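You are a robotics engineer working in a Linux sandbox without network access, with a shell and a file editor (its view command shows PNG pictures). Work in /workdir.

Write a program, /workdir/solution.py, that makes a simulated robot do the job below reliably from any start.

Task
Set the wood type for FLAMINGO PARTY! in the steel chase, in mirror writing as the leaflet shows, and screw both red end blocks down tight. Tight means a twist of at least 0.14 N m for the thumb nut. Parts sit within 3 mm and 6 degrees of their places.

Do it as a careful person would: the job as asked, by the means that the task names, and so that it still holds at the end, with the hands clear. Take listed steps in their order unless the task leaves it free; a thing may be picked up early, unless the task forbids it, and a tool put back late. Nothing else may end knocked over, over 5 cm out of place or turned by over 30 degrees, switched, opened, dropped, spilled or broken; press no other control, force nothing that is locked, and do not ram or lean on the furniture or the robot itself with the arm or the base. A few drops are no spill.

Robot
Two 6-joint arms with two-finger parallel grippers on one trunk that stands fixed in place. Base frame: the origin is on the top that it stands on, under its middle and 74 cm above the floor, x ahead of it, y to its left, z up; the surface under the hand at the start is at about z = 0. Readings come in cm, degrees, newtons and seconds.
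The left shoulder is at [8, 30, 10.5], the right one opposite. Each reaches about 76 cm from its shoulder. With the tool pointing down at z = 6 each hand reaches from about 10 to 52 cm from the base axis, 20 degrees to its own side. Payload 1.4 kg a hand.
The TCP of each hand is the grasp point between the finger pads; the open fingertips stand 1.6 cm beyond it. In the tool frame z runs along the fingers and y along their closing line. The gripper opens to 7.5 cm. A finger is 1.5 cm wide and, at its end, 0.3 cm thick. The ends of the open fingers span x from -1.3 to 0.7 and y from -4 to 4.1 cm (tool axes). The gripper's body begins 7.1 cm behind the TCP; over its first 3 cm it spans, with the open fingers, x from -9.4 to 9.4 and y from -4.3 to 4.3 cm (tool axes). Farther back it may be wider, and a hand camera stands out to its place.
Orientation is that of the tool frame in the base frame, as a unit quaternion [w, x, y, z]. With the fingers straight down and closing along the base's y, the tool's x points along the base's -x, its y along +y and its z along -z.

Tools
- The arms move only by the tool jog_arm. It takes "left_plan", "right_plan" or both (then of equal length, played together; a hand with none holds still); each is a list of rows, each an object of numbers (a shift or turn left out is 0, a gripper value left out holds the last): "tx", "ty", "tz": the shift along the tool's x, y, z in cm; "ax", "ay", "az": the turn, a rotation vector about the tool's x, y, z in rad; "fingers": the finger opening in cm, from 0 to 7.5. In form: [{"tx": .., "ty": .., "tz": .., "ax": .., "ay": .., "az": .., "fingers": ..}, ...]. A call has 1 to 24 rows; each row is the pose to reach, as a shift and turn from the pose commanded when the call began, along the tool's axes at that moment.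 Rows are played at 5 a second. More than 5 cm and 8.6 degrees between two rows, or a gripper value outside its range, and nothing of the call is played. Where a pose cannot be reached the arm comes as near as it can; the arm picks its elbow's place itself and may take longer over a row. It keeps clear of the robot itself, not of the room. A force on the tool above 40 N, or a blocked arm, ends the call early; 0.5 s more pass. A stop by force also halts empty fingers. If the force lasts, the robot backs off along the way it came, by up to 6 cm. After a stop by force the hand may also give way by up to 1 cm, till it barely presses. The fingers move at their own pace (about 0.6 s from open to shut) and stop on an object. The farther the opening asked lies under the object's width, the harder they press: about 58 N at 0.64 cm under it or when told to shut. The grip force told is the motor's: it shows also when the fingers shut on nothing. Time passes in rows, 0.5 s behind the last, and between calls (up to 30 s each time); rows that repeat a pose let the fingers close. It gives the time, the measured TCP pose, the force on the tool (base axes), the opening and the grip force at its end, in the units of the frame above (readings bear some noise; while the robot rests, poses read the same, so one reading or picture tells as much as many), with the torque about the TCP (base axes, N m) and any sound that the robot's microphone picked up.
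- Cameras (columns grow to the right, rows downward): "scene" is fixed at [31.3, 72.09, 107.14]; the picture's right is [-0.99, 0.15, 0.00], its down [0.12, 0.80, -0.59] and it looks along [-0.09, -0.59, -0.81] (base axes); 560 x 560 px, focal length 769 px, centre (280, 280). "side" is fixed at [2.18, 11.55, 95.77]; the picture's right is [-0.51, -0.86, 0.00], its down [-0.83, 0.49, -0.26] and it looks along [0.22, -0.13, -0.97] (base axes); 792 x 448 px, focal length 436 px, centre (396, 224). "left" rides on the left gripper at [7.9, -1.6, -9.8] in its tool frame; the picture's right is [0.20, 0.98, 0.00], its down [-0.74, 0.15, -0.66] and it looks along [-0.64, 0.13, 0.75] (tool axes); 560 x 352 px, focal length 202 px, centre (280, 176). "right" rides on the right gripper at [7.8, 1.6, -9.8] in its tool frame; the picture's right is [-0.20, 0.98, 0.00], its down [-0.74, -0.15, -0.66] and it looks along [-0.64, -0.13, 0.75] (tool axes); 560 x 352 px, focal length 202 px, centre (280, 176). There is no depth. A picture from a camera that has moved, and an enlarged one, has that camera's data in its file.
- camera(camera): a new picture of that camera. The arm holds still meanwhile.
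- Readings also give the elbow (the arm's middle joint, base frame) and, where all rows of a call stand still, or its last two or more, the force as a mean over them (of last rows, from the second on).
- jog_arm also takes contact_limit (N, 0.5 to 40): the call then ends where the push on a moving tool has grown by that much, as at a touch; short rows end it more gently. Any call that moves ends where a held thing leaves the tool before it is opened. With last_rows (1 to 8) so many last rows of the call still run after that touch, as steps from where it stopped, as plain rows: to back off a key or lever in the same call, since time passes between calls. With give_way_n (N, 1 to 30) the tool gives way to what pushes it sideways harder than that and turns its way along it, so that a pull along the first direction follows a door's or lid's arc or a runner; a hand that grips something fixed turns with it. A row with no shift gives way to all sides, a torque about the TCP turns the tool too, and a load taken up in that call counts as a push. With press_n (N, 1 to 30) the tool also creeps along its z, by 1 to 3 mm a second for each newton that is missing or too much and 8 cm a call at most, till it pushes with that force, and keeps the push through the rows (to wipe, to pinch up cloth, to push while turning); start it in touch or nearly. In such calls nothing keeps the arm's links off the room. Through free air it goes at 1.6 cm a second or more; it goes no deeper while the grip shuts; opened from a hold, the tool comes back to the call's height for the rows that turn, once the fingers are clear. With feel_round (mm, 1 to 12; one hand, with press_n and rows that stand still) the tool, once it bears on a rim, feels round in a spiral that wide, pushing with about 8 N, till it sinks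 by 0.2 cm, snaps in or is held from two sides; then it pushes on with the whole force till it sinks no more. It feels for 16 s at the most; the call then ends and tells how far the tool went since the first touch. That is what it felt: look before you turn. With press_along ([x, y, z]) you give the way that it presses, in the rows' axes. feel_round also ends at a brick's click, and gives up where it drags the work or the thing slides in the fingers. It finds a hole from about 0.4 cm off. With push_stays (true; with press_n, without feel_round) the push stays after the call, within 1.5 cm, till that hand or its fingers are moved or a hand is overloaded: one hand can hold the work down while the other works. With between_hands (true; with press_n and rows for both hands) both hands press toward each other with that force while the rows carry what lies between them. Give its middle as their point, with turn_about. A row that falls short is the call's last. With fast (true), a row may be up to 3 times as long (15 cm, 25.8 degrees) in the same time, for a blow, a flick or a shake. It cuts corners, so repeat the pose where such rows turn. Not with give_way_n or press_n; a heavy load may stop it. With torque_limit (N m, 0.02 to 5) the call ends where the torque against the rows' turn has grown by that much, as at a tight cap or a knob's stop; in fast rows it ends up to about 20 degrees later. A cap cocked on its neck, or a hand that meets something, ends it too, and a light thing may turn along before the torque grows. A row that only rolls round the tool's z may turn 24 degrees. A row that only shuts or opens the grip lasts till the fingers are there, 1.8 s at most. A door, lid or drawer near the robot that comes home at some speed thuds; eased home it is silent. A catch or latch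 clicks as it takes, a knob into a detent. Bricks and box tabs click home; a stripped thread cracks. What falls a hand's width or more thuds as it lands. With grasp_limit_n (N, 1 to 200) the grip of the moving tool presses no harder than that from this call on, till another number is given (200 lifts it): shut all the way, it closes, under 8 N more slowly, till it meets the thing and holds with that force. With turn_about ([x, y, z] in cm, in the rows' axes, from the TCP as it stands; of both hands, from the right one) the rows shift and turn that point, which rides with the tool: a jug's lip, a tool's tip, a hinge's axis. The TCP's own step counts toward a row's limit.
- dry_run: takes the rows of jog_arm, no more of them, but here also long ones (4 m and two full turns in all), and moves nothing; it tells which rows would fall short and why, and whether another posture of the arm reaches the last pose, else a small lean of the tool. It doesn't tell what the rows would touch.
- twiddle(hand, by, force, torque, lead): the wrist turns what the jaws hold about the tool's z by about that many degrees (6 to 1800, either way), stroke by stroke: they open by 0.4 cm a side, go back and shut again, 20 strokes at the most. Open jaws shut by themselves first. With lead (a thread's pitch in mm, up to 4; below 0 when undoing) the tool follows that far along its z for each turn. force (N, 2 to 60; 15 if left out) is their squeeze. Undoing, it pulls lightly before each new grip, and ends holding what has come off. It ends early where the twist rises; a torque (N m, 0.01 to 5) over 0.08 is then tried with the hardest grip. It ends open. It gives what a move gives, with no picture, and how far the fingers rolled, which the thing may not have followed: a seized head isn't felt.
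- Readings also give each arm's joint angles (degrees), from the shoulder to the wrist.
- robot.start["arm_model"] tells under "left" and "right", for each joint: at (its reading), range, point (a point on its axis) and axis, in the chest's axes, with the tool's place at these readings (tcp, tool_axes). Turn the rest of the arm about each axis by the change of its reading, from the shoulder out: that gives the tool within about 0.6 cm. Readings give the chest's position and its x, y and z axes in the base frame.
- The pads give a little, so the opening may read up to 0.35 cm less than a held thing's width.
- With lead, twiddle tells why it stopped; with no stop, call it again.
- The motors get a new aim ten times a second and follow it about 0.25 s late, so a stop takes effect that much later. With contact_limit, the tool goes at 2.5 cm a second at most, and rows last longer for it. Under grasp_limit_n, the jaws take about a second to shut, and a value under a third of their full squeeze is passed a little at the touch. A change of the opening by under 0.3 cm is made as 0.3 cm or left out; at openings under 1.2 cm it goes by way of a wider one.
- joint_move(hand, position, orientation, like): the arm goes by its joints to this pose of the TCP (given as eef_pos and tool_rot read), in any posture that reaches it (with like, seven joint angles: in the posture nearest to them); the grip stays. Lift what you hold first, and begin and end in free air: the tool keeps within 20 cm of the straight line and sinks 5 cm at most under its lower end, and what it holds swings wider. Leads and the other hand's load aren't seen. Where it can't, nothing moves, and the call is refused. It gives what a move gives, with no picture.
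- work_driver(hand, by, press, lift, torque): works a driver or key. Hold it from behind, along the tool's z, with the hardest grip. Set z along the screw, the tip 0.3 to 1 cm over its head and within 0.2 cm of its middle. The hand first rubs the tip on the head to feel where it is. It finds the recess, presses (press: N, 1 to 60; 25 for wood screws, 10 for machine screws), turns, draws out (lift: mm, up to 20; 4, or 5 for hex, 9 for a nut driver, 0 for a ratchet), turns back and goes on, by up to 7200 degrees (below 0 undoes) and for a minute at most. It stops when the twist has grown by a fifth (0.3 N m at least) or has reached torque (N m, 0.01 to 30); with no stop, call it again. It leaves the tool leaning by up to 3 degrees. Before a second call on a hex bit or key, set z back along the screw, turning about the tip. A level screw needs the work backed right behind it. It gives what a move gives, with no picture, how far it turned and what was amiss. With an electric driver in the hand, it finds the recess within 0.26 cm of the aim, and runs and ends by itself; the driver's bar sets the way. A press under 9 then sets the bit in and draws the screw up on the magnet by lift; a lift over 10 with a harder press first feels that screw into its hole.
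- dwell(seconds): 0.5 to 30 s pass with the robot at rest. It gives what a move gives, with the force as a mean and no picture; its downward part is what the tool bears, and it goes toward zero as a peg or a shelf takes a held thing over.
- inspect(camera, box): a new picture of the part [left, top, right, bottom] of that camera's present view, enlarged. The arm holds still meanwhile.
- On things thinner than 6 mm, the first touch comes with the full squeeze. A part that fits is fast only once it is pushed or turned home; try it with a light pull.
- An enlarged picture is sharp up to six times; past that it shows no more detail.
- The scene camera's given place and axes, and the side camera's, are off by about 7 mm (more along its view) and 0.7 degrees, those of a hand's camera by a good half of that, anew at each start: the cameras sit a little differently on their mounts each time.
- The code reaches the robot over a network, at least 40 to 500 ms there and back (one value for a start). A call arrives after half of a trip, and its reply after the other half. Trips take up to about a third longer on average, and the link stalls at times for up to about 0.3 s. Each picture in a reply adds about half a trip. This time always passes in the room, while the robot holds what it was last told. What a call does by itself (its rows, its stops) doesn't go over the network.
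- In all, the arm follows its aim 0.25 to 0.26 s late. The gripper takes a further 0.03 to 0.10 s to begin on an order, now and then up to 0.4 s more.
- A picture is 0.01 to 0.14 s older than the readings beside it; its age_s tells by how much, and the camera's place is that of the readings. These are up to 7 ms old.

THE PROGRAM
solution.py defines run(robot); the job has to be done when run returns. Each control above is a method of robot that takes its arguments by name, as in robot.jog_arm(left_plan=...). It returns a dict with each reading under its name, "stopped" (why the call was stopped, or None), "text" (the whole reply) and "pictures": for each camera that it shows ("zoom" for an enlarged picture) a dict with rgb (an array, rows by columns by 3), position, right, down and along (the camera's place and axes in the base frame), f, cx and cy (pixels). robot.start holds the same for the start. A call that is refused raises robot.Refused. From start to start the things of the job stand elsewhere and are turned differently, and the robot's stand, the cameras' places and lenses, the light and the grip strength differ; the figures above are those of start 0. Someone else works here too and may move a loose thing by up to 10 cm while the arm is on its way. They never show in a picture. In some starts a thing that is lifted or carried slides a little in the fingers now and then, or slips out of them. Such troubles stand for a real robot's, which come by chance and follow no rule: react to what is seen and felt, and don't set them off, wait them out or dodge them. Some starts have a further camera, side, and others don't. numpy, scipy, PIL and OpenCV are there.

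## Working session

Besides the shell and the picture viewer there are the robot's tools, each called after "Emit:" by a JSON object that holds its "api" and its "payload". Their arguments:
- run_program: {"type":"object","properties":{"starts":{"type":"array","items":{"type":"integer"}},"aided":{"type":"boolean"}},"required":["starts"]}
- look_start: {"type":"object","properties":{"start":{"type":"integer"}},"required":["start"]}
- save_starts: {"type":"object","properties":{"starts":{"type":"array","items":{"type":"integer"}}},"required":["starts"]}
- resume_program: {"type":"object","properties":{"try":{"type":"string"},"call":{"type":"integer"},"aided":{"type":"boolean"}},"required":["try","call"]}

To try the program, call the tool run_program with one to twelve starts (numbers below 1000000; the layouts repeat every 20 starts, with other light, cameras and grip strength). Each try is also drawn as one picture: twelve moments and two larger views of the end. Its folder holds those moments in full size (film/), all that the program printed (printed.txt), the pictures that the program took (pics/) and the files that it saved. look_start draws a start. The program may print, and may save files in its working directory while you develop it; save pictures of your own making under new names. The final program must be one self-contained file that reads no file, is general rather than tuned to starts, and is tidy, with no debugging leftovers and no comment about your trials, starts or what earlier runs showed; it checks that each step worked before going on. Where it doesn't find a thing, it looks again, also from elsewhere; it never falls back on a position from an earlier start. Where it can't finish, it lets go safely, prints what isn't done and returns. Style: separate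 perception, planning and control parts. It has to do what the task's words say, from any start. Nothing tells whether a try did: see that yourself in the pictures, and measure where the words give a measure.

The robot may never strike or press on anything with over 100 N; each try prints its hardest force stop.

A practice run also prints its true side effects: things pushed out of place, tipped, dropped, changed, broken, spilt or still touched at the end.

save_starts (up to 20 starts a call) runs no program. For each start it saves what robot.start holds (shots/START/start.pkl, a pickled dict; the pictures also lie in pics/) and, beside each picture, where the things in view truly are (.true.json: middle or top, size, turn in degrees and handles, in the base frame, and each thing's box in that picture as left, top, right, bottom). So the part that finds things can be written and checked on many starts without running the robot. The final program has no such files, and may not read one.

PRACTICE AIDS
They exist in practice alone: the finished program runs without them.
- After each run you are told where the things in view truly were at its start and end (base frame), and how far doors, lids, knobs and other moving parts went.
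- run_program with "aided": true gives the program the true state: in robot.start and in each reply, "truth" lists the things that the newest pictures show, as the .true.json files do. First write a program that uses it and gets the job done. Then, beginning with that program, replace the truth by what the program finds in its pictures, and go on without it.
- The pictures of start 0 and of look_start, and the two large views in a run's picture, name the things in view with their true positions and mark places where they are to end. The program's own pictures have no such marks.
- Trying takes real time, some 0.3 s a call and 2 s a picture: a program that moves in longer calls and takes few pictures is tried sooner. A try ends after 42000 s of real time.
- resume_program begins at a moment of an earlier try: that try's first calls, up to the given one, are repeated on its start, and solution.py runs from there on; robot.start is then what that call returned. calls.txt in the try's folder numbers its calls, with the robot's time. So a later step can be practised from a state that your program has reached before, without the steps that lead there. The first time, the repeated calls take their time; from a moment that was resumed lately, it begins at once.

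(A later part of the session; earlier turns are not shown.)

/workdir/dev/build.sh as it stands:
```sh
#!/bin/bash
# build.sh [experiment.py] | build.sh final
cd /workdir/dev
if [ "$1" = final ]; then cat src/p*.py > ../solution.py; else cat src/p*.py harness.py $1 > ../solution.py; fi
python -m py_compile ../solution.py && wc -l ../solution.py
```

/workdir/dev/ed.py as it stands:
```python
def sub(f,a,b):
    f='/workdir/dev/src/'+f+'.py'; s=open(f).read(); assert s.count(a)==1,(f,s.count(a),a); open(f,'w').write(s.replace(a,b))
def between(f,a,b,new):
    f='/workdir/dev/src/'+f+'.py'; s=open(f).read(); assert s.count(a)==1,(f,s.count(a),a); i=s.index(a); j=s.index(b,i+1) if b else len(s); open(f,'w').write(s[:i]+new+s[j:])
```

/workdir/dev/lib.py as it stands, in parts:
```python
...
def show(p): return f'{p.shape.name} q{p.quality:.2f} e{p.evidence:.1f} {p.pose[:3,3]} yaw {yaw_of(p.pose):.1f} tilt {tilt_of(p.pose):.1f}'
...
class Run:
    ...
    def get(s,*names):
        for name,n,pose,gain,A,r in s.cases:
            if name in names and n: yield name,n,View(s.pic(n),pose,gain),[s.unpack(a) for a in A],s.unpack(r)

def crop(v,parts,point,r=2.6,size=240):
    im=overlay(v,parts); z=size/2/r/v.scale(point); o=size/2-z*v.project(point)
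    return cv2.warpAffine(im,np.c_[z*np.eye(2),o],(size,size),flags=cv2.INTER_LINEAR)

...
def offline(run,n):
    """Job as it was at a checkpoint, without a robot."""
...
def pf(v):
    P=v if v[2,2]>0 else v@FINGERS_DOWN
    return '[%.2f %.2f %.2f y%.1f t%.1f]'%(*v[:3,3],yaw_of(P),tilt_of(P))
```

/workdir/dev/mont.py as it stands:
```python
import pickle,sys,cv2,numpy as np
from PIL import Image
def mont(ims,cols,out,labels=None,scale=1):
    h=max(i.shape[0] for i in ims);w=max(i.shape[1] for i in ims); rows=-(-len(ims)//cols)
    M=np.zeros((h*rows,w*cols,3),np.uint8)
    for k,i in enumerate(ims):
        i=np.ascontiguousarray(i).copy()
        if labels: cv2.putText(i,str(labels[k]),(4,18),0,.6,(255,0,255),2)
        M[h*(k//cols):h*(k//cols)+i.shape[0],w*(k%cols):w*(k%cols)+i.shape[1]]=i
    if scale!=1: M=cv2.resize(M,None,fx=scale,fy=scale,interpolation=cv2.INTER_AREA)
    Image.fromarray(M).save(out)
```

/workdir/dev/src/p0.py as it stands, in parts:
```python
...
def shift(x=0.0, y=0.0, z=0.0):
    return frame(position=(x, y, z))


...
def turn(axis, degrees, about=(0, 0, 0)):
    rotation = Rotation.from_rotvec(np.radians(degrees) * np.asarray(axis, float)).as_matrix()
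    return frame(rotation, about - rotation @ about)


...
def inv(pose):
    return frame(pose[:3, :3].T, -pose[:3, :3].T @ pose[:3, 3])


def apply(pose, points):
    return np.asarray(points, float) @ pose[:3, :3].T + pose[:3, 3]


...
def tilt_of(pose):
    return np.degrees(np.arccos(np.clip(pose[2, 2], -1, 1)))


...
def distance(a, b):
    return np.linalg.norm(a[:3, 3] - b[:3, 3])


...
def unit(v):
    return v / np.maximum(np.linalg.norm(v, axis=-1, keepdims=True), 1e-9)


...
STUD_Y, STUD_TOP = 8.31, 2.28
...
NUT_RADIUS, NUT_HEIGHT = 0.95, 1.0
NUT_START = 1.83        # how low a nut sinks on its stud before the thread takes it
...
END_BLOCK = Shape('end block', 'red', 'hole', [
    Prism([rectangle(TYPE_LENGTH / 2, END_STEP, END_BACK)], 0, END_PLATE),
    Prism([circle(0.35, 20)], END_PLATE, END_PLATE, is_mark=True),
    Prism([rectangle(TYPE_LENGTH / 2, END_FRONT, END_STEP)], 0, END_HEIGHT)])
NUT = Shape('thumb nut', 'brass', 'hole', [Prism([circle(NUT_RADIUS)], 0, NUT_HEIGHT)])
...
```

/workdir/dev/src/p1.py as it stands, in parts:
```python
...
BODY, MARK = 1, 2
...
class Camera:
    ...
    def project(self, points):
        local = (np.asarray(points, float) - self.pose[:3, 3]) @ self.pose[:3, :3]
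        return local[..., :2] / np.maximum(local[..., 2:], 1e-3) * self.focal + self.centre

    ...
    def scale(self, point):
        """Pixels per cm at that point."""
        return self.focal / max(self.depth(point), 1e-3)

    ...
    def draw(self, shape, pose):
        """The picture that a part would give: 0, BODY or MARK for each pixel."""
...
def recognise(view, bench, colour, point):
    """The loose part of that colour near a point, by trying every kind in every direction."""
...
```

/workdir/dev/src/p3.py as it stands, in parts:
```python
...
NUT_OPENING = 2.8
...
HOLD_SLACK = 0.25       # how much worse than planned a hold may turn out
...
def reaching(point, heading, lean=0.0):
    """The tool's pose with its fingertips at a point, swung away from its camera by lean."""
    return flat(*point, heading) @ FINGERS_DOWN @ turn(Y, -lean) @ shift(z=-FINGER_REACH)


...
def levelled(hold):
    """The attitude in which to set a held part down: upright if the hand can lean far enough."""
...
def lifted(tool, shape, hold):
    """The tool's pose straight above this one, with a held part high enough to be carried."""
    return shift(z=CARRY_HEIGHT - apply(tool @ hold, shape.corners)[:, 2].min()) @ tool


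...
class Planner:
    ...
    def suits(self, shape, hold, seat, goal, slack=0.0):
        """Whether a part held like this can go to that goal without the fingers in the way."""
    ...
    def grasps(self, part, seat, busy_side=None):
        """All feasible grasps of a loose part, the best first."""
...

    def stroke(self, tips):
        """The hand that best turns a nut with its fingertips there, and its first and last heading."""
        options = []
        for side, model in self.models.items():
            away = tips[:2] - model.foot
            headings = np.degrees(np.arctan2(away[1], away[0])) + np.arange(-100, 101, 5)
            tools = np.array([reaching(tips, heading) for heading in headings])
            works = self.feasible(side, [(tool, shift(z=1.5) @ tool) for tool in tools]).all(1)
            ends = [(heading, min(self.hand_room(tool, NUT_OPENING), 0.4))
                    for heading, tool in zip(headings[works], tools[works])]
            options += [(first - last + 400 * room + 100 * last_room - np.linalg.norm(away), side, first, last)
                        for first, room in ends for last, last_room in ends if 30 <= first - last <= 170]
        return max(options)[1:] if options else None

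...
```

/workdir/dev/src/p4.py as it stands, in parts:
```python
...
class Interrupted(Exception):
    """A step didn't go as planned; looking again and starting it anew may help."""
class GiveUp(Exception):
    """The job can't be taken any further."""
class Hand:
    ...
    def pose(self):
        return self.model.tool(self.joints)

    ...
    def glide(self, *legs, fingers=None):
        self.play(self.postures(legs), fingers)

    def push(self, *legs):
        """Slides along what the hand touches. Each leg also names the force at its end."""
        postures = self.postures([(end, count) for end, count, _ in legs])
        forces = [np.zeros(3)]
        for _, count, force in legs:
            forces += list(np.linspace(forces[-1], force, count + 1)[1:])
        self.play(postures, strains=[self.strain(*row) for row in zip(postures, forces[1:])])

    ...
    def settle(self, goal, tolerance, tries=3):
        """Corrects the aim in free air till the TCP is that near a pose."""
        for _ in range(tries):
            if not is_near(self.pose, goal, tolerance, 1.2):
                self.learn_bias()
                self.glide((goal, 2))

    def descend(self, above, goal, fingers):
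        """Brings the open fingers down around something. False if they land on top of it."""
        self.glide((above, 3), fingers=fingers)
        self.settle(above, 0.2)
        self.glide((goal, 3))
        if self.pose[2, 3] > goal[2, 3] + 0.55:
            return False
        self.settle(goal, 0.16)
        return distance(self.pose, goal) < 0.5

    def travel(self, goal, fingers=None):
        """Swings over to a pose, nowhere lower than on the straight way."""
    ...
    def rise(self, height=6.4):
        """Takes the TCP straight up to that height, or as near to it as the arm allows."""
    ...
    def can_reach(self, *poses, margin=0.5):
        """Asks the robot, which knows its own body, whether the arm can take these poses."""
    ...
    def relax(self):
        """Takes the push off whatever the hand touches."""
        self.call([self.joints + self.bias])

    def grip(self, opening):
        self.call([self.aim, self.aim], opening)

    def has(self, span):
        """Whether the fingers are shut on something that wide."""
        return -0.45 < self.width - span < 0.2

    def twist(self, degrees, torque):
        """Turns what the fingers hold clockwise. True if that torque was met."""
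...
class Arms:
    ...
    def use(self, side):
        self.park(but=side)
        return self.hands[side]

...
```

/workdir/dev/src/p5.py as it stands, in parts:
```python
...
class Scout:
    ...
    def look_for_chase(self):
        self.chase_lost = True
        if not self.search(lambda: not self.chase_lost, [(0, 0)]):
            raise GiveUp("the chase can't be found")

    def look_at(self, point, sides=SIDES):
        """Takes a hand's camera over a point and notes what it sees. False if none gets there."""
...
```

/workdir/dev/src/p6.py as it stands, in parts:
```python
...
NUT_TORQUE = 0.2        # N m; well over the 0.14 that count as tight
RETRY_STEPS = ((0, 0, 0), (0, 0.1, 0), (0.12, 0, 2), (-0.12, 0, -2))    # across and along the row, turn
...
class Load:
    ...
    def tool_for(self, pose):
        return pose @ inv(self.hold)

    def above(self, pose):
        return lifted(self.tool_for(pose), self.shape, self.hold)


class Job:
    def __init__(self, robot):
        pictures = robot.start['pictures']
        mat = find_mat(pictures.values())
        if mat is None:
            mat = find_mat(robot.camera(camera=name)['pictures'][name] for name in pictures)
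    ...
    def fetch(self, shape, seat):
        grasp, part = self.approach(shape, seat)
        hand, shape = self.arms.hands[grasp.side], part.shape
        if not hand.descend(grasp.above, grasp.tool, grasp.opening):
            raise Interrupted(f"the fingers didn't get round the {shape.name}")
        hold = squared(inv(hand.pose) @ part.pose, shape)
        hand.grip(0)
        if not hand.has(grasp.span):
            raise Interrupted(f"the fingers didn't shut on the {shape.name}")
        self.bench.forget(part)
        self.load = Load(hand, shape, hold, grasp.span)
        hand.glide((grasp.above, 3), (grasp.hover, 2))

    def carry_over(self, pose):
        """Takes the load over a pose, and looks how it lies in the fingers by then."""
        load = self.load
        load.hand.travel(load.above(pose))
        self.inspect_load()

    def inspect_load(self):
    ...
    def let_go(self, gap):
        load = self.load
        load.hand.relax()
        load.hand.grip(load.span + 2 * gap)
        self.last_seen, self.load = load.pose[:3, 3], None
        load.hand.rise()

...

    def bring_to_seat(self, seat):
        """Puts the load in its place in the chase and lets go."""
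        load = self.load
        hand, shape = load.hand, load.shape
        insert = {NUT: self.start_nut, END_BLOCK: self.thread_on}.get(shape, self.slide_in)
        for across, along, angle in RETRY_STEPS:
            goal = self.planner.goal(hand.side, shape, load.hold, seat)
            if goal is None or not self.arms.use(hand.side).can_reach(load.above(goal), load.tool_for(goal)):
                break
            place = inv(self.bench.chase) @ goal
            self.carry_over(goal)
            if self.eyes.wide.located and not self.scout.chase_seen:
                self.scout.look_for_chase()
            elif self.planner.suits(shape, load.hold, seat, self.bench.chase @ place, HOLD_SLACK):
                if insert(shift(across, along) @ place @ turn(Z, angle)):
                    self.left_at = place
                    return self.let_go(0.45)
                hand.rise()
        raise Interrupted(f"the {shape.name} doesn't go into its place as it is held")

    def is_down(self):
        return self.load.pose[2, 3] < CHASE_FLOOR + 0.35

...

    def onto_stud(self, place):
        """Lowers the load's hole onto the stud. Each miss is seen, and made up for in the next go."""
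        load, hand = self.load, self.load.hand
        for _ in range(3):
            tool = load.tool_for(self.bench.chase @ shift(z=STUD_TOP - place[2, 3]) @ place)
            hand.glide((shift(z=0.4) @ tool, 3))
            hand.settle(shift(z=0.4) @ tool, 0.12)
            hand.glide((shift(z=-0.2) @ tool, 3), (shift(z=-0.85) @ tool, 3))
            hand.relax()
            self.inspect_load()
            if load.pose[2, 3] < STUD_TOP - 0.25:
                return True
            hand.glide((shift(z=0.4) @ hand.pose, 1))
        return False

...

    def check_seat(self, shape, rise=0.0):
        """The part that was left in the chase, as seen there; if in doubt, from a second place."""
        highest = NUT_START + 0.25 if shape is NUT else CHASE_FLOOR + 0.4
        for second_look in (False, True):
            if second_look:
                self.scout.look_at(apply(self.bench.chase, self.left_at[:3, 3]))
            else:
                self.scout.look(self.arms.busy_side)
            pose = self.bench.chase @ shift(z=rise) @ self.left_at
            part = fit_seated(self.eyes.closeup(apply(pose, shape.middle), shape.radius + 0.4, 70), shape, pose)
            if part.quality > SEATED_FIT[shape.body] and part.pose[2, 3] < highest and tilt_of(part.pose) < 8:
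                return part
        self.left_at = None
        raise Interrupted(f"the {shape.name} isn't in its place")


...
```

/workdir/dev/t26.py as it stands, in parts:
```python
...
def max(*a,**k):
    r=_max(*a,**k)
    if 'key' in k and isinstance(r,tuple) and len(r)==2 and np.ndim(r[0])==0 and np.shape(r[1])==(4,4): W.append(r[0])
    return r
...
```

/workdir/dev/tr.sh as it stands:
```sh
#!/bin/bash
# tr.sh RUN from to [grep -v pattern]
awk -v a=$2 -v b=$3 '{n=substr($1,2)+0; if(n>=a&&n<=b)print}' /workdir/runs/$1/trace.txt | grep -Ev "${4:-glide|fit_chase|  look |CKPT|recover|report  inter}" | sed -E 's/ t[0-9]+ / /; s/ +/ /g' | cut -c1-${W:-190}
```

```bash
cd /workdir/dev; cat > /tmp/ed2.py <<'E'
import sys; sys.path.insert(0,'/workdir/dev')
from ed import *
sub('p4','''    def descend(self, above, goal, fingers):
        """Brings the open fingers down around something. False if they land on top of it."""
        self.glide((above, 3), fingers=fingers)
''','''    def descend(self, above, goal):
        """Brings the open fingers down around something. False if they land on top of it."""
''')
sub('p6',"        if not hand.descend(grasp.above, grasp.tool, grasp.opening):","        hand.glide((grasp.above, 3), fingers=grasp.opening)\n        if not hand.descend(grasp.above, grasp.tool):")
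sub('p6','''        return lifted(self.tool_for(pose), self.shape, self.hold)
''','''        return lifted(self.tool_for(pose), self.shape, self.hold)

    def pin(self, eye, point, axes):
        """Moves the belief along the line of sight, which a picture leaves open, to agree with a point."""
        ray = unit(self.pose[:3, 3] - eye)
        slide = (point - self.pose[:3, 3])[axes] @ ray[axes] / (ray[axes] @ ray[axes] + 0.01)
        self.hold = inv(self.hand.pose) @ shift(*ray * np.clip(slide, -0.45, 0.45)) @ self.pose
''')
between('p6','    def bring_to_seat','    def is_down','''    def bring_to_seat(self, seat):
        """Puts the load in its place in the chase and lets go."""
        load = self.load
        hand, shape = load.hand, load.shape
        insert = {NUT: self.onto_stud, END_BLOCK: self.thread_on}.get(shape, self.slide_in)
        for across, along, angle in RETRY_STEPS:
            goal = self.planner.goal(hand.side, shape, load.hold, seat)
            if goal is None or not self.arms.use(hand.side).can_reach(load.above(goal), load.tool_for(goal)):
                break
            place = inv(self.bench.chase) @ goal
            self.carry_over(goal)
            if self.eyes.wide.located and not self.scout.chase_seen:
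                self.scout.look_for_chase()
            elif self.planner.suits(shape, load.hold, seat, self.bench.chase @ place, HOLD_SLACK):
                if insert(shift(across, along) @ place @ turn(Z, angle) if shape.body == 'wood' else place):
                    self.left_at = place
                    return self.let_go(0.45)
                self.scout.look_for_chase()
        raise Interrupted(f"the {shape.name} doesn't go into its place as it is held")

''')
between('p6','    def onto_stud','    def check_seat','''    def is_on_stud(self, place):
        """Looks whether the load has the stud in its hole, or rests on top of it."""
        load = self.load
        load.hand.relax()
        self.inspect_load()
        taken = load.pose[2, 3] < STUD_TOP - 0.33
        top = np.r_[apply(self.bench.chase, place[:3, 3])[:2], STUD_TOP]
        load.pin(self.eyes.wide.pose[:3, 3], top, [0, 1] if taken else [2])
        return taken

    def onto_stud(self, place):
        """Lowers the load's hole onto the stud. Each miss is seen, and made up for in the next go."""
        load, hand = self.load, self.load.hand
        drift = np.zeros(2)
        for _ in range(7):
            tool = shift(*-drift) @ load.tool_for(self.bench.chase @ shift(z=STUD_TOP - place[2, 3]) @ place)
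            hand.glide((shift(z=0.4) @ tool, 3))
            hand.settle(shift(z=0.4) @ tool, 0.13, tries=2)
            hand.glide((shift(z=-0.2) @ tool, 3), (shift(z=-0.85) @ tool, 3))
            if self.is_on_stud(place):
                return True
            drift = 0.5 * (drift + np.clip(hand.pose[:2, 3] - tool[:2, 3], -0.3, 0.3))
            hand.glide((shift(z=0.4) @ hand.pose, 1))
        return False

    def thread_on(self, place):
        """Puts an end block over its stud, and rocks it down into its row."""
        load, hand = self.load, self.load.hand
        if not self.onto_stud(shift(y=0.05) @ place):
            return False
        for angle in (0, 2.5, 5):
            hand.push(*[(load.tool_for(self.bench.chase @ place @ turn(Z, share * angle)), rows, -2.5 * Z)
                        for share, rows in ((0, 4), (1, 3), (-1, 6), (0, 3))[:4 if angle else 2]])
            if self.is_down() or self.is_on_stud(place) and self.is_down():
                return True
        return False

    def tighten(self):
        """Screws the nut that sits on its stud down, till two strokes in a row meet the torque."""
        seated = self.left_at[2, 3]
        height, stops = NUT_START, 0
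        for _ in range(16):
            height = self.check_seat(NUT, height - seated).pose[2, 3]
            if stops >= 2 and height < seated + 0.2:
                return
            tips = np.r_[apply(self.bench.chase, self.left_at[:3, 3])[:2], max(height + 0.25, seated + 0.4)]
            stroke = self.planner.stroke(tips, self.arms.busy_side)
            if stroke is None:
                raise GiveUp('no hand can turn a thumb nut')
            side, first, last = stroke
            tool = reaching(tips, first)
            if side != self.arms.busy_side:     # that hand has to see the nut for itself first
                self.arms.use(side).travel(shift(z=2) @ tool, fingers=NUT_OPENING)
            elif stops:
                stops = stops + 1 if self.turn_nut(tool, 40) else 0
            else:
                stops = int(any(self.turn_nut(tool, first - last) for _ in range(4)))
        raise GiveUp("a thumb nut doesn't come tight")

    def turn_nut(self, tool, degrees):
        """One stroke from that pose on. True if it met the torque."""
        hand, above = self.arms.hands[self.arms.busy_side], shift(z=1.2) @ tool
        hand.travel(above, fingers=NUT_OPENING)
        if not hand.descend(above, tool):
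            raise Interrupted("the fingers didn't get round a thumb nut")
        hand.grip(0)
        if not hand.has(2 * NUT_RADIUS):
            raise Interrupted("the fingers didn't shut on a thumb nut")
        tight = hand.twist(degrees, NUT_TORQUE)
        hand.grip(NUT_OPENING)
        hand.rise(above[2, 3])
        return tight

''')
sub('p6','''            if second_look:
                self.scout.look_at(''','''            if second_look:
                self.scout.look_for_chase()
                self.scout.look_at(''')
sub('p3','def stroke(self, tips):','def stroke(self, tips, busy_side):')
sub('p3','''            options += [(first - last + 400 * room + 100 * last_room - np.linalg.norm(away), side, first, last)
''','''            cost = np.linalg.norm(away) + 15 * (side != busy_side)
            options += [(first - last + 400 * room + 100 * last_room - cost, side, first, last)
''')
E
python /tmp/ed2.py; ./build.sh e0.py; cat t33.py; cat t26.py; grep CKPT ../runs/019_start4/trace.txt | tail -3;  grep CKPT ../runs/019_start6/trace.txt | tail -3; grep CKPT ../runs/019_start9/trace.txt | tail -12
```

```text
2391 ../solution.py
from lib import *
for r,n in (('017_start6',70),('017_start9',336)):
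    j,seat=offline(r,n); l=j.load; P=j.planner; t=time.time()
    for q in islice(P.stopovers(l.hand.side,l.shape,l.hold,seat,l.pose[:3,3]),2): print(r,pf(q),pf(l.tool_for(q)),time.time()-t)
for r,n in (('017_start6',61),('017_start9',325),('017_start4',300),('017_start8',340),('017_start8',170)):
    j,seat=offline(r,n); P=j.planner; shape=seats_in_order()[len(j.bench.seated)][0]
    for p in j.bench.of_kind(shape):
        t=time.time(); G=P.grasps(p,seat); print(r,show(p),len(G),'%.1fs'%(time.time()-t))
        for g in G[:4]: print('   ',g.side,'%.1f'%g.cost,g.direct,pf(g.tool),'%.1f'%g.opening)
from lib import *
import inspect
src=inspect.getsource(confirm) if 0 else None
W=[]
_max=max
def max(*a,**k):
    r=_max(*a,**k)
    if 'key' in k and isinstance(r,tuple) and len(r)==2 and np.ndim(r[0])==0 and np.shape(r[1])==(4,4): W.append(r[0])
    return r
import lib; lib.max=max
for rn in sys.argv[1:]:
    R=Run(rn); dq=[]; out=[]
    for name,n,v,A,r in R.get('identify','recognise'):
        if r.shape.body!='wood' : continue
        W.clear(); p=globals()[name](v,*A)
        if p.quality>0.6: dq.append((p.quality,r.quality))
        if p.shape in LOOKALIKES and p.quality>0.5: out.append(f'{p.shape.name}{"" if p.certain else "?"}@{p.pose[1,3]:.0f}:q{p.quality:.2f},w{W[-1] if W else 9:.2f},s{v.scale(p.centre):.0f}')
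        elif p.shape is not r.shape and _max(p.quality,r.quality)>0.6: print(' changed',n,show(r),'->',show(p))
    dq=np.array(dq); print(rn,len(dq),'q mean new/old',dq.mean(0),'min',dq.min(0),*out)
#1359 t573 CKPT fetch A
#1409 t583 CKPT fetch A
#1459 t592 CKPT fetch A
#360 t438 CKPT fetch P
#364 t443 CKPT fetch P
#368 t448 CKPT fetch P
#500 t734 CKPT bring_to_seat [2.70 8.31 0.42 y0.0 t0.0]
#571 t820 CKPT fetch end block
#586 t846 CKPT bring_to_seat [-2.70 8.31 0.42 y0.0 t0.0]
#595 t857 CKPT fetch end block
#606 t878 CKPT bring_to_seat [-2.70 8.31 0.42 y0.0 t0.0]
#640 t914 CKPT fetch thumb nut
#656 t944 CKPT bring_to_seat [2.70 8.31 1.32 y0.0 t0.0]
#766 t1084 CKPT fetch thumb nut
#782 t1118 CKPT fetch thumb nut
#791 t1136 CKPT fetch thumb nut
#803 t1158 CKPT bring_to_seat [2.70 8.31 1.32 y0.0 t0.0]
#940 t1431 CKPT fetch thumb nut
```

```bash
cd /workdir/dev; cat > t36.py <<'E'
from lib import *
j,seat=offline('019_start6',290); P=j.planner
R=Run('019_start6'); p=[r for name,n,v,A,r in R.get('recognise') if n==284][0]
j.bench.loose=[q for q in j.bench.loose if q.shape.name!='P']+[p]
t=time.time(); G=P.grasps(p,seat); print(len(G),time.time()-t)
for g in G[:8]: print('   ',g.side,'%.1f'%g.cost,g.direct,pf(g.hover),pf(g.above),pf(g.tool),'%.1f'%g.opening,'%.2f'%g.span,'%.0f'%tilt_of(levelled(g.hold)))
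j,seat=offline('019_start4',1459); P=j.planner
R=Run('019_start4'); p=[r for name,n,v,A,r in R.get('recognise','identify') if r.shape.name=='A'][-1]; print(show(p),P.models['right'].foot)
t=time.time(); G=P.grasps(p,seat); print(len(G),time.time()-t)
for g in G[:12]: print('   ',g.side,'%.1f'%g.cost,g.direct,pf(g.hover),pf(g.above),pf(g.tool),'%.1f'%g.opening,'%.2f'%g.span,'%.0f'%tilt_of(levelled(g.hold)))
E
python t36.py; python t33.py | cut -c1-120; grep CKPT ../runs/019_start4/trace.txt | grep "fetch A" | head -4
cat > t45.py <<'E'
from lib import *
for rn in sys.argv[1:]:
    R=Run(rn); dq=[]
    for name,n,v,A,r in R.get('identify','recognise','fit_held','fit_seated'):
        if r.shape.body=='wood' and (name not in ('identify',) or n%3): continue
        if name=='fit_seated' and n%2: continue
        p=globals()[name](v,*A)
        dq.append((p.quality,r.quality))
        if abs(p.quality-r.quality)>0.06 or distance(p.pose,r.pose)>0.12: print(' changed',name,n,show(r),'->',show(p))
    dq=np.array(dq); print(rn,len(dq),'q mean new/old',dq.mean(0),'min',dq.min(0))
E
python t45.py 019_start8 019_start9 013_start1 | cut -c1-190
```

```text
57 1.6317930221557617
    right 26.9 False [-7.69 5.09 6.35 y13.1 t0.1] [-7.69 5.09 5.35 y13.1 t0.1] [-7.69 5.08 3.09 y13.1 t0.1] 3.7 2.29 90
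    left 27.0 False [-7.69 5.09 6.35 y13.1 t0.1] [-7.69 5.09 5.35 y13.1 t0.1] [-7.69 5.08 3.09 y13.1 t0.1] 3.7 2.29 90
    right 27.2 False [-7.37 5.16 6.31 y13.1 t12.0] [-7.37 5.16 5.31 y13.1 t12.0] [-7.37 5.16 3.05 y13.1 t12.0] 3.7 2.29 90
    right 27.2 False [-8.10 4.99 6.29 y13.1 t15.0] [-8.10 4.99 5.29 y13.1 t15.0] [-8.10 4.99 3.03 y13.1 t15.0] 3.7 2.29 90
    left 27.3 False [-7.37 5.16 6.31 y13.1 t12.0] [-7.37 5.16 5.31 y13.1 t12.0] [-7.37 5.16 3.05 y13.1 t12.0] 3.7 2.29 90
    left 27.3 False [-7.69 5.09 6.35 y-166.9 t0.1] [-7.69 5.09 5.35 y-166.9 t0.1] [-7.69 5.08 3.09 y-166.9 t0.1] 3.7 2.29 90
    left 27.4 False [-8.10 4.99 6.29 y13.1 t15.0] [-8.10 4.99 5.29 y13.1 t15.0] [-8.10 4.99 3.03 y13.1 t15.0] 3.7 2.29 90
    right 27.6 False [-8.47 4.91 6.13 y13.1 t30.0] [-8.47 4.91 5.13 y13.1 t30.0] [-8.47 4.90 2.87 y13.1 t30.0] 3.7 2.29 90
A q0.88 e0.0 [-19.1 -32.3  -0.6] yaw -145.9 tilt 0.1 [-25.81 -25.47]
24 0.18241381645202637
    right 9.4 False [-16.46 -35.32 6.13 y-55.9 t39.9] [-18.53 -33.14 3.52 y-55.9 t39.9] [-18.53 -33.14 2.03 y-55.9 t39.9] 4.0 2.60 0
    right 9.8 True [-16.64 -35.01 6.28 y-55.9 t24.9] [-18.72 -32.85 3.75 y-55.9 t24.9] [-18.72 -32.85 2.18 y-55.9 t24.9] 4.0 2.60 0
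    right 11.8 False [-16.54 -35.18 6.21 y-55.9 t32.9] [-18.61 -33.01 3.64 y-55.9 t32.9] [-18.61 -33.01 2.11 y-55.9 t32.9] 4.0 2.60 0
    right 13.7 True [-17.25 -34.01 6.13 y-55.9 t40.1] [-19.37 -31.89 3.52 y-55.9 t40.1] [-19.37 -31.89 2.03 y-55.9 t40.1] 4.0 2.60 0
    right 13.9 True [-16.82 -34.72 6.33 y-55.9 t11.9] [-18.92 -32.56 3.86 y-55.9 t11.9] [-18.92 -32.57 2.23 y-55.9 t11.9] 4.0 2.60 0
    right 13.9 True [-17.25 -34.00 6.24 y-55.9 t30.1] [-19.38 -31.89 3.68 y-55.9 t30.1] [-19.38 -31.89 2.14 y-55.9 t30.1] 4.0 2.60 0
    right 14.7 False [-16.65 -34.17 6.33 y34.1 t12.0] [-18.83 -32.10 3.86 y34.1 t12.0] [-18.83 -32.10 2.23 y34.1 t12.0] 3.4 2.00 0
    right 14.9 False [-16.30 -33.90 6.28 y34.1 t25.0] [-18.55 -31.91 3.74 y34.1 t25.0] [-18.54 -31.91 2.18 y34.1 t25.0] 3.4 2.00 0
    right 15.0 True [-17.23 -34.04 6.31 y-55.9 t20.1] [-19.35 -31.92 3.80 y-55.9 t20.1] [-19.35 -31.92 2.20 y-55.9 t20.1] 4.0 2.60 0
    right 15.4 False [-16.10 -33.74 6.21 y34.1 t33.0] [-18.38 -31.80 3.63 y34.1 t33.0] [-18.38 -31.80 2.11 y34.1 t33.0] 3.4 2.00 0
    right 15.4 True [-17.14 -34.19 6.33 y-55.9 t10.1] [-19.26 -32.06 3.87 y-55.9 t10.1] [-19.26 -32.06 2.23 y-55.9 t10.1] 4.0 2.60 0
    right 15.4 False [-17.00 -34.42 6.30 y34.1 t0.1] [-19.11 -32.29 3.89 y34.1 t0.1] [-19.10 -32.29 2.20 y34.1 t0.1] 3.4 2.00 0
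017_start6 [3.80 -9.66 0.27 y30.0 t20.0] [3.54 -9.20 2.26 y-60.0 t45.0] 0.9199161529541016
017_start6 [3.80 -7.66 0.27 y30.0 t20.0] [3.54 -7.20 2.26 y-60.0 t45.0] 1.2472522258758545
017_start9 [-0.19 21.66 0.35 y-30.0 t19.9] [-0.44 21.23 2.24 y60.0 t45.0] 1.194054126739502
017_start9 [1.81 19.66 0.35 y-30.0 t19.9] [1.56 19.23 2.24 y60.0 t45.0] 1.5185737609863281
017_start8 A q0.90 e8.3 [-16.04 -31.15  -0.35] yaw 0.2 tilt 15.7 85 0.6s
    right 7.9 True [-16.80 -30.80 2.36 y88.6 t20.0] 4.0
    right 8.7 False [-15.31 -31.13 1.63 y0.0 t40.0] 2.9
    right 8.7 True [-16.79 -30.45 2.31 y86.7 t29.6] 4.0
    right 8.7 False [-15.66 -31.13 1.85 y0.1 t25.0] 3.4
017_start8 balloon q0.82 e8.5 [-17.19  26.53   1.32] yaw 11.7 tilt 156.4 59 0.6s
    left 27.6 False [-16.40 25.79 1.69 y-37.5 t26.9] 3.1
    left 28.4 False [-16.43 25.76 1.94 y-37.5 t26.9] 3.1
    left 29.3 False [-16.47 25.71 2.23 y-37.5 t26.9] 3.1
    left 29.3 False [-16.37 25.82 1.44 y-37.5 t26.9] 2.2
017_start8 N q0.89 e5.8 [ -2.46 -27.69  -0.  ] yaw 179.7 tilt 0.2 41 0.4s
    right 1.6 True [-2.46 -28.28 2.80 y89.7 t19.8] 4.0
    right 1.9 True [-2.46 -27.69 2.80 y89.7 t0.2] 4.0
    right 1.9 True [-2.46 -27.94 2.82 y89.7 t9.8] 4.0
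    right 2.5 True [-2.46 -27.09 2.80 y-90.2 t20.2] 4.0
#83 t92 CKPT fetch A
#284 t362 CKPT fetch A
#339 t376 CKPT fetch A
#389 t386 CKPT fetch A
 changed recognise 21 thumb nut q0.57 e0.0 [12.08  8.2   0.92] yaw 147.1 tilt 65.5 -> thumb nut q0.63 e1.3 [12.34  8.07  0.83] yaw 147.1 tilt 65.4
 changed recognise 31 thumb nut q0.89 e0.0 [  4.61 -12.38   0.  ] yaw -1.6 tilt 0.0 -> thumb nut q0.95 e3.8 [  4.61 -12.38   0.  ] yaw -1.6 tilt 0.0
 changed recognise 44 thumb nut q0.85 e0.0 [13.69  8.6  -0.  ] yaw 2.9 tilt 0.1 -> thumb nut q0.93 e3.2 [13.69  8.6  -0.  ] yaw 1.3 tilt 0.1
 changed fit_held 580 thumb nut q0.77 e0.0 [-2.03  8.06  3.56] yaw 59.2 tilt 0.3 -> thumb nut q0.86 e3.0 [-2.03  8.06  3.56] yaw 59.2 tilt 0.2
 changed fit_held 589 thumb nut q0.81 e0.0 [-2.35  8.67  2.22] yaw 59.8 tilt 0.9 -> thumb nut q0.88 e3.0 [-2.35  8.67  2.22] yaw 59.8 tilt 1.1
 changed fit_held 597 thumb nut q0.77 e0.0 [-2.48  8.58  2.22] yaw 60.0 tilt 1.1 -> thumb nut q0.86 e3.0 [-2.48  8.58  2.22] yaw 60.0 tilt 1.2
 changed fit_held 603 thumb nut q0.81 e0.0 [-2.34  8.49  1.85] yaw 59.6 tilt 1.1 -> thumb nut q0.88 e3.0 [-2.34  8.49  1.85] yaw 59.6 tilt 1.1
 changed fit_seated 608 thumb nut q0.80 e0.0 [-2.35  8.45  1.92] yaw 59.5 tilt 2.4 -> thumb nut q0.87 e3.1 [-2.35  8.45  1.91] yaw 59.7 tilt 2.8
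 changed fit_seated 722 thumb nut q0.85 e0.0 [-2.26  8.44  1.25] yaw 59.8 tilt 1.0 -> thumb nut q0.92 e3.2 [-2.26  8.45  1.26] yaw 59.5 tilt 0.9
 changed fit_seated 814 thumb nut q0.78 e0.0 [-7.69  8.45  1.64] yaw -40.1 tilt 1.4 -> thumb nut q0.88 e3.0 [-7.69  8.47  1.66] yaw -40.4 tilt 1.6
 changed fit_seated 842 thumb nut q0.81 e0.0 [-7.68  8.47  1.47] yaw -40.2 tilt 1.0 -> thumb nut q0.90 e3.1 [-7.69  8.48  1.48] yaw -40.1 tilt 1.5
019_start8 42 q mean new/old [0.91 0.87] min [0.63 0.57]
 changed recognise 16 thumb nut q0.88 e0.0 [9.89 2.38 0.  ] yaw 1.3 tilt 0.0 -> thumb nut q0.94 e3.7 [9.89 2.38 0.  ] yaw 1.3 tilt 0.0
 changed recognise 37 thumb nut q0.27 e0.0 [15.26 -2.57 -0.31] yaw -2.4 tilt 35.2 -> thumb nut q0.46 e1.3 [14.75 -3.    0.22] yaw 94.5 tilt 38.0
 changed recognise 306 thumb nut q0.58 e0.0 [14.28 -2.31  0.58] yaw 81.8 tilt 47.8 -> thumb nut q0.70 e1.9 [15.2  -2.83 -0.15] yaw -5.8 tilt 31.6
 changed identify 647 thumb nut q0.83 e0.0 [ 9.89  2.37 -0.  ] yaw 1.5 tilt 0.0 -> thumb nut q0.96 e3.4 [ 9.89  2.37 -0.  ] yaw 1.9 tilt 0.0
 changed fit_held 660 thumb nut q0.77 e0.0 [-2.31  8.21  3.45] yaw 80.0 tilt 0.9 -> thumb nut q0.84 e2.9 [-2.31  8.2   3.46] yaw 80.0 tilt 0.8
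 changed fit_seated 714 thumb nut q0.48 e0.0 [-2.39  8.43  1.9 ] yaw 79.8 tilt 1.2 -> thumb nut q0.56 e1.9 [-2.39  8.43  1.9 ] yaw 79.8 tilt 1.1
 changed recognise 719 thumb nut q0.87 e0.0 [-1.69  7.96  0.42] yaw 1.6 tilt 0.0 -> thumb nut q0.88 e3.0 [-1.84  8.12  0.42] yaw -2.4 tilt 0.0
 changed fit_seated 720 thumb nut q0.72 e0.0 [-2.36  8.45  1.86] yaw 80.1 tilt 1.1 -> thumb nut q0.86 e3.0 [-2.37  8.44  1.85] yaw 80.0 tilt 1.7
 changed recognise 765 end block q0.34 e0.0 [-5.2   6.2   1.25] yaw -141.5 tilt 3.8 -> end block q0.21 e7.8 [-6.23  6.02  1.28] yaw 166.1 tilt 4.1
 changed recognise 763 thumb nut q0.90 e0.0 [0.61 6.89 0.86] yaw -137.8 tilt 34.9 -> thumb nut q0.84 e2.9 [-0.27  7.53  1.73] yaw -2.2 tilt 2.2
 changed identify 773 thumb nut q0.83 e0.0 [0.04 7.22 1.9 ] yaw -138.0 tilt 39.0 -> thumb nut q0.89 e2.8 [0.02 7.18 1.87] yaw -140.3 tilt 38.0
 changed recognise 787 end block q-0.53 e0.0 [-0.09  7.21  0.41] yaw -5.4 tilt 4.0 -> end block q-0.52 e2.7 [-0.14  7.29  0.54] yaw -5.3 tilt 4.5
 changed recognise 797 thumb nut q0.83 e0.0 [-0.3   7.54  1.83] yaw 3.0 tilt 4.0 -> thumb nut q0.90 e3.1 [-0.29  7.54  1.82] yaw 4.3 tilt 3.8
 changed identify 797 thumb nut q0.90 e0.0 [-0.39  7.51  1.94] yaw 140.7 tilt 6.0 -> thumb nut q0.90 e3.1 [-0.29  7.54  1.82] yaw 4.3 tilt 3.8
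 changed fit_held 807 thumb nut q0.73 e0.0 [-1.51  8.16  2.01] yaw -39.5 tilt 2.4 -> thumb nut q0.82 e2.8 [-1.5   8.16  2.  ] yaw -39.5 tilt 2.3
 changed fit_held 816 thumb nut q0.76 e0.0 [-1.57  8.21  1.86] yaw -43.1 tilt 1.5 -> thumb nut q0.83 e2.8 [-1.57  8.21  1.86] yaw -43.2 tilt 1.6
 changed recognise 946 thumb nut q0.39 e0.0 [15.05 -3.07 -0.12] yaw 94.3 tilt 38.1 -> thumb nut q0.61 e1.5 [15.56 -2.71 -0.37] yaw 0.6 tilt 28.0
 changed recognise 949 thumb nut q0.46 e0.0 [15.23 -2.76 -0.09] yaw -2.0 tilt 28.0 -> thumb nut q0.81 e2.3 [15.24 -2.78 -0.1 ] yaw -1.0 tilt 28.1
 changed recognise 959 thumb nut q0.49 e0.0 [15.44 -2.82 -0.41] yaw -7.6 tilt 34.3 -> thumb nut q0.67 e1.9 [15.48 -2.81 -0.32] yaw -0.1 tilt 27.8
019_start9 65 q mean new/old [0.65 0.62] min [-1. -1.]
 changed recognise 16 thumb nut q0.25 e0.0 [10.   11.08 -0.  ] yaw 2.6 tilt 0.0 -> thumb nut q0.83 e2.0 [ 8.98 10.94  0.92] yaw 127.3 tilt 85.3
 changed recognise 24 thumb nut q0.85 e0.0 [ 9.99 11.07 -0.  ] yaw 2.8 tilt 0.0 -> thumb nut q0.95 e3.5 [10.   11.07 -0.  ] yaw -0.8 tilt 0.0
 changed recognise 37 thumb nut q0.21 e0.0 [ 10.4  -10.71  -0.  ] yaw -1.6 tilt 0.0 -> thumb nut q0.83 e2.0 [  9.52 -10.45   0.67] yaw 53.1 tilt 84.0
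 changed recognise 42 thumb nut q0.86 e0.0 [ 10.38 -10.74  -0.  ] yaw -5.7 tilt 0.0 -> thumb nut q0.97 e3.5 [ 10.4  -10.74  -0.  ] yaw -0.2 tilt 0.0
 changed identify 153 I q0.79 e0.0 [ 4.5  16.46  0.01] yaw 0.5 tilt 0.2 -> I q0.96 e6.1 [ 4.5  16.46  0.01] yaw 0.4 tilt 0.2
 changed identify 237 O q0.88 e0.0 [-2.52 22.06  0.02] yaw 0.1 tilt 0.1 -> O q0.95 e7.8 [-2.52 22.06  0.02] yaw 0.1 tilt 0.1
 changed identify 441 T q0.88 e0.0 [ -9.52 -16.47   0.01] yaw 0.2 tilt 0.4 -> T q0.95 e7.0 [ -9.52 -16.47   0.01] yaw 0.2 tilt 0.3
 changed identify 657 thumb nut q0.91 e0.0 [ 9.98 11.09 -0.  ] yaw 1.4 tilt 0.0 -> thumb nut q0.97 e3.4 [10.   11.08 -0.  ] yaw 3.9 tilt 0.0
 changed fit_held 666 thumb nut q0.77 e0.0 [-2.11  8.62  3.29] yaw -39.5 tilt 1.9 -> thumb nut q0.87 e3.0 [-2.15  8.64  3.37] yaw -39.6 tilt 0.4
 changed fit_seated 702 thumb nut q0.61 e0.0 [-2.32  8.42  1.57] yaw -39.8 tilt 2.3 -> thumb nut q0.87 e3.0 [-2.31  8.48  1.68] yaw -39.8 tilt 1.6
 changed fit_seated 728 thumb nut q0.67 e0.0 [-2.32  8.43  1.4 ] yaw -39.5 tilt 2.0 -> thumb nut q0.91 e3.2 [-2.31  8.49  1.51] yaw -39.8 tilt 1.4
 changed fit_seated 754 thumb nut q0.64 e0.0 [-2.3   8.43  1.21] yaw -40.2 tilt 3.1 -> thumb nut q0.94 e3.3 [-2.29  8.5   1.34] yaw -40.6 tilt 2.3
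 changed fit_seated 768 thumb nut q0.44 e0.0 [-2.27  8.51  1.19] yaw -40.3 tilt 1.3 -> thumb nut q0.92 e3.2 [-2.29  8.47  1.27] yaw -40.2 tilt 2.0
 changed fit_seated 776 thumb nut q0.36 e0.0 [-2.3   8.49  1.24] yaw -40.3 tilt 1.5 -> thumb nut q0.91 e3.1 [-2.28  8.47  1.29] yaw -40.4 tilt 2.4
 changed fit_seated 778 thumb nut q0.37 e0.0 [-2.29  8.48  1.24] yaw -39.9 tilt 1.3 -> thumb nut q0.90 e3.1 [-2.29  8.47  1.29] yaw -40.0 tilt 2.0
 changed identify 784 thumb nut q0.90 e0.0 [ 10.42 -10.7   -0.  ] yaw -4.0 tilt 0.0 -> thumb nut q0.97 e3.4 [ 10.44 -10.68  -0.  ] yaw -6.4 tilt 0.0
 changed fit_held 794 thumb nut q0.71 e0.0 [-8.26  8.21  3.12] yaw 100.2 tilt 32.0 -> thumb nut q0.92 e3.2 [-8.21  7.97  3.31] yaw 100.1 tilt 0.8
 changed fit_held 825 thumb nut q0.85 e0.0 [-7.83  8.54  3.48] yaw -40.3 tilt 0.3 -> thumb nut q0.92 e3.2 [-7.85  8.56  3.55] yaw -40.3 tilt 1.1
 changed fit_held 838 thumb nut q0.83 e0.0 [-7.7   8.62  3.4 ] yaw -39.9 tilt 0.3 -> thumb nut q0.91 e3.1 [-7.73  8.64  3.47] yaw -39.9 tilt 1.9
 changed fit_seated 902 thumb nut q0.59 e0.0 [-7.71  8.44  1.39] yaw -40.4 tilt 1.5 -> thumb nut q0.92 e3.2 [-7.71  8.5   1.51] yaw -40.5 tilt 1.5
 changed fit_seated 928 thumb nut q0.60 e0.0 [-7.69  8.44  1.22] yaw -39.8 tilt 1.4 -> thumb nut q0.95 e3.3 [-7.68  8.49  1.32] yaw -40.3 tilt 0.4
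 changed fit_seated 944 thumb nut q0.57 e0.0 [-7.66  8.47  1.19] yaw -40.4 tilt 0.7 -> thumb nut q0.90 e3.1 [-7.67  8.49  1.26] yaw -40.0 tilt 0.8
 changed fit_seated 952 thumb nut q0.38 e0.0 [-7.68  8.5   1.25] yaw -40.1 tilt 1.2 -> thumb nut q0.91 e3.1 [-7.68  8.49  1.29] yaw -40.4 tilt 2.0
 changed fit_seated 954 thumb nut q0.40 e0.0 [-7.68  8.5   1.24] yaw -40.4 tilt 1.2 -> thumb nut q0.91 e3.2 [-7.68  8.48  1.3 ] yaw -40.4 tilt 2.3
013_start1 37 q mean new/old [0.92 0.73] min [0.81 0.21]
```

```bash
cd /workdir/dev; cat > t46.py <<'E'
from lib import *
R=Run('019_start9'); ims=[]
for name,n,v,A,r in R.get('recognise'):
    if n in (37,306,946,949,959) and r.shape is NUT:
        p=recognise(v,*A); print(n,show(p),v.pose[:3,3],v.scale(p.centre))
        c=v.colours; m=np.uint8(255*np.dstack([c['brass'],c['green'],c['wood']]).clip(0,1))
        z=120/2.6/v.scale(p.centre); o=120-z*v.project(p.centre)
        ims.append(np.vstack([crop(v,[],p.centre),crop(v,[p],p.centre),cv2.warpAffine(m,np.c_[z*np.eye(2),o],(240,240))]))
cv2.imwrite('/tmp/a.png',np.hstack(ims)[...,::-1])
E
python t46.py; W=150 ./tr.sh 019_start9 935 1000 | head -40
```

```text
37 thumb nut q0.46 e1.3 [14.75 -3.    0.22] yaw 94.5 tilt 38.0 [ -4.52 -20.89  21.02] 31.04109836641578
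306 thumb nut q0.70 e1.9 [15.2  -2.83 -0.15] yaw -5.8 tilt 31.6 [-49.95  42.72  78.13] 31.47945416655764
946 thumb nut q0.61 e1.5 [15.56 -2.71 -0.37] yaw 0.6 tilt 28.0 [-4.65 -9.79 16.18] 30.220307813349493
949 thumb nut q0.81 e2.3 [15.24 -2.78 -0.1 ] yaw -1.0 tilt 28.1 [-49.87  42.72  78.24] 31.49044360835935
959 thumb nut q0.67 e1.9 [15.48 -2.81 -0.32] yaw -0.1 tilt 27.8 [-3.07 -5.4  19.2 ] 30.792311933761628
#935 grip left 2.80 w 2.80 [-1.50 8.22 3.49 y41.9 t0.3]
#938 fit_seated -> <thumb nut q0.85 [-1.57 8.17 1.29 y-42.5 t1.8]>
#938 check_seat thumb nut -0.07 -> <thumb nut q0.85 [-1.57 8.17 1.29 y-42.5 t1.8]>
#940 fit_seated -> <thumb nut q0.87 [-1.56 8.17 1.29 y-42.4 t2.5]>
#940 check_seat thumb nut -> <thumb nut q0.87 [-1.56 8.17 1.29 y-42.4 t2.5]>
#940 install thumb nut [2.70 8.31 1.32 y0.0 t0.0] -> None
#946 recognise_fallen -> <thumb nut? q0.39 [15.05 -3.07 -0.12 y94.3 t38.1]>
#946 recognise -> <thumb nut? q0.39 [15.05 -3.07 -0.12 y94.3 t38.1]>
#946 look_at [14.65 -2.36 0.91] -> True
#949 recognise -> <!? q-0.67 [15.69 -2.63 -0.17 y151.3 t23.7]>
#949 recognise_fallen -> <thumb nut? q0.45 [14.42 -2.20 0.86 y72.7 t65.3]>
#949 recognise -> <thumb nut? q0.46 [15.23 -2.76 -0.09 y-2.0 t28.0]>
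#951 recognise -> <L? q-0.59 [-2.65 5.74 1.26 y112.4 t2.3]>
#955 recognise -> <M? q-0.29 [15.17 -2.15 -0.01 y87.4 t1.0]>
#955 look_at [-6 0] -> True
#959 recognise_fallen -> <thumb nut? q0.46 [14.90 -2.85 0.08 y86.7 t55.5]>
#959 recognise -> <thumb nut? q0.49 [15.44 -2.82 -0.41 y-7.6 t34.3]>
#959 look_at [10 0] -> True
#962 look_at [-20 0] -> True
#966 recognise -> <!? q-0.87 [-1.13 10.02 0.42 y62.2 t3.5]>
#966 look_at [ -6 -14] -> True
#969 look_at [ 10 -14] -> True
#973 look_at [-20 -14] -> True
#976 look_at [-6 14] -> True
#979 look_at [10 14] -> True
#982 look_at [-20 14] -> True
#986 look_at [ -6 -28] -> True
#989 look_at [ 10 -28] -> True
#991 ! dry_run None {'left hand would fall short': 'row 6 (row 6: the arm would meet the other arm; short by 1.5 cm and 2.0 degrees; no clear posture 
#992 ! dry_run None {'left hand would fall short': 'row 6 (row 6: the arm would meet the other arm; short by 2.4 cm and 3.0 degrees; no clear posture 
#993 ! dry_run None {'right hand would fall short': "row 6 (row 6: the arm would meet the robot's body; short by 2.4 cm and 4.0 degrees; no clear post
#996 look_at [-20 -28] -> True
#1000 look_at [-6 28] -> True
```

View /tmp/a.png

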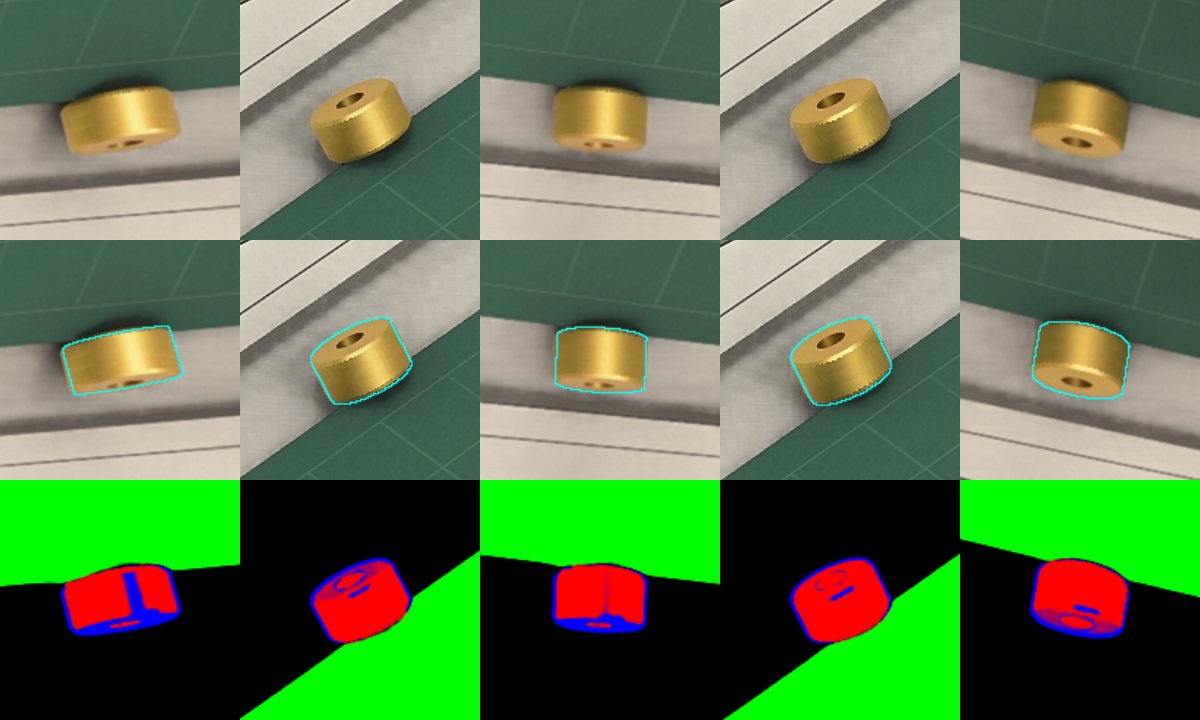

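```bash
cd /workdir/dev; cat > t47.py <<'E'
from lib import *
def feats(v,p,er=5):
    m=cv2.erode(np.uint8(v.draw(p.shape,p.pose)==BODY),np.ones((er,er)))>0
    r,g,b=(v.smooth+4)[m].T; return np.log(r/g),np.log(g/b),(r+g+b)/3
for rn in sys.argv[1:]:
    R=Run(rn); W=[];B=[]
    for name,n,v,A,r in R.get('recognise','identify','fit_held'):
        if r.shape.body=='wood' and r.quality>0.85 and n%2: W.append(np.array(feats(v,r)))
        if r.shape is NUT and r.quality>0.7: B.append(np.array(feats(v,r)))
        if rn=='019_start9' and n in (946,959) and r.shape is NUT:
            f=np.array(feats(v,recognise(v,*A))); m=f[1]<0.55; print(' pale',n,np.percentile(f[:,m],[5,50,95],axis=1).T.ravel())
    W=np.hstack(W);B=np.hstack(B) if B else W*0
    print(rn,'wood warm',np.percentile(W[1],[5,50,95,99,99.8]),'red',np.percentile(W[0],[5,50,95]),'brass warm',np.percentile(B[1],[1,5,20,50]))
E
python t47.py 019_start9 019_start8 019_start6 019_start4 013_start1 013_start3 013_start7 013_start18
```

```text
 pale 946 [  0.04   0.17   0.2    0.38   0.45   0.54 149.87 179.66 243.22]
 pale 959 [  0.04   0.18   0.18   0.48   0.53   0.55 162.8  172.02 237.8 ]
019_start9 wood warm [0.27 0.34 0.4  0.42 0.44] red [0.06 0.09 0.15] brass warm [0.23 0.6  0.7  0.76]
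019_start8 wood warm [0.27 0.34 0.4  0.42 0.43] red [0.07 0.12 0.17] brass warm [0.06 0.62 0.73 0.76]
019_start6 wood warm [0.28 0.34 0.41 0.43 0.44] red [0.07 0.11 0.14] brass warm [0.63 0.67 0.72 0.77]
019_start4 wood warm [0.26 0.33 0.41 0.44 0.47] red [0.07 0.11 0.18] brass warm [0.62 0.68 0.74 0.79]
013_start1 wood warm [0.27 0.33 0.4  0.43 0.45] red [0.08 0.11 0.15] brass warm [0.19 0.67 0.73 0.77]
013_start3 wood warm [0.27 0.33 0.41 0.45 0.47] red [0.07 0.11 0.14] brass warm [0.3  0.67 0.73 0.76]
013_start7 wood warm [0.28 0.34 0.4  0.42 0.44] red [0.06 0.1  0.13] brass warm [0.65 0.68 0.73 0.75]
013_start18 wood warm [0.27 0.35 0.4  0.42 0.44] red [0.07 0.1  0.13] brass warm [0.55 0.68 0.75 0.77]
```

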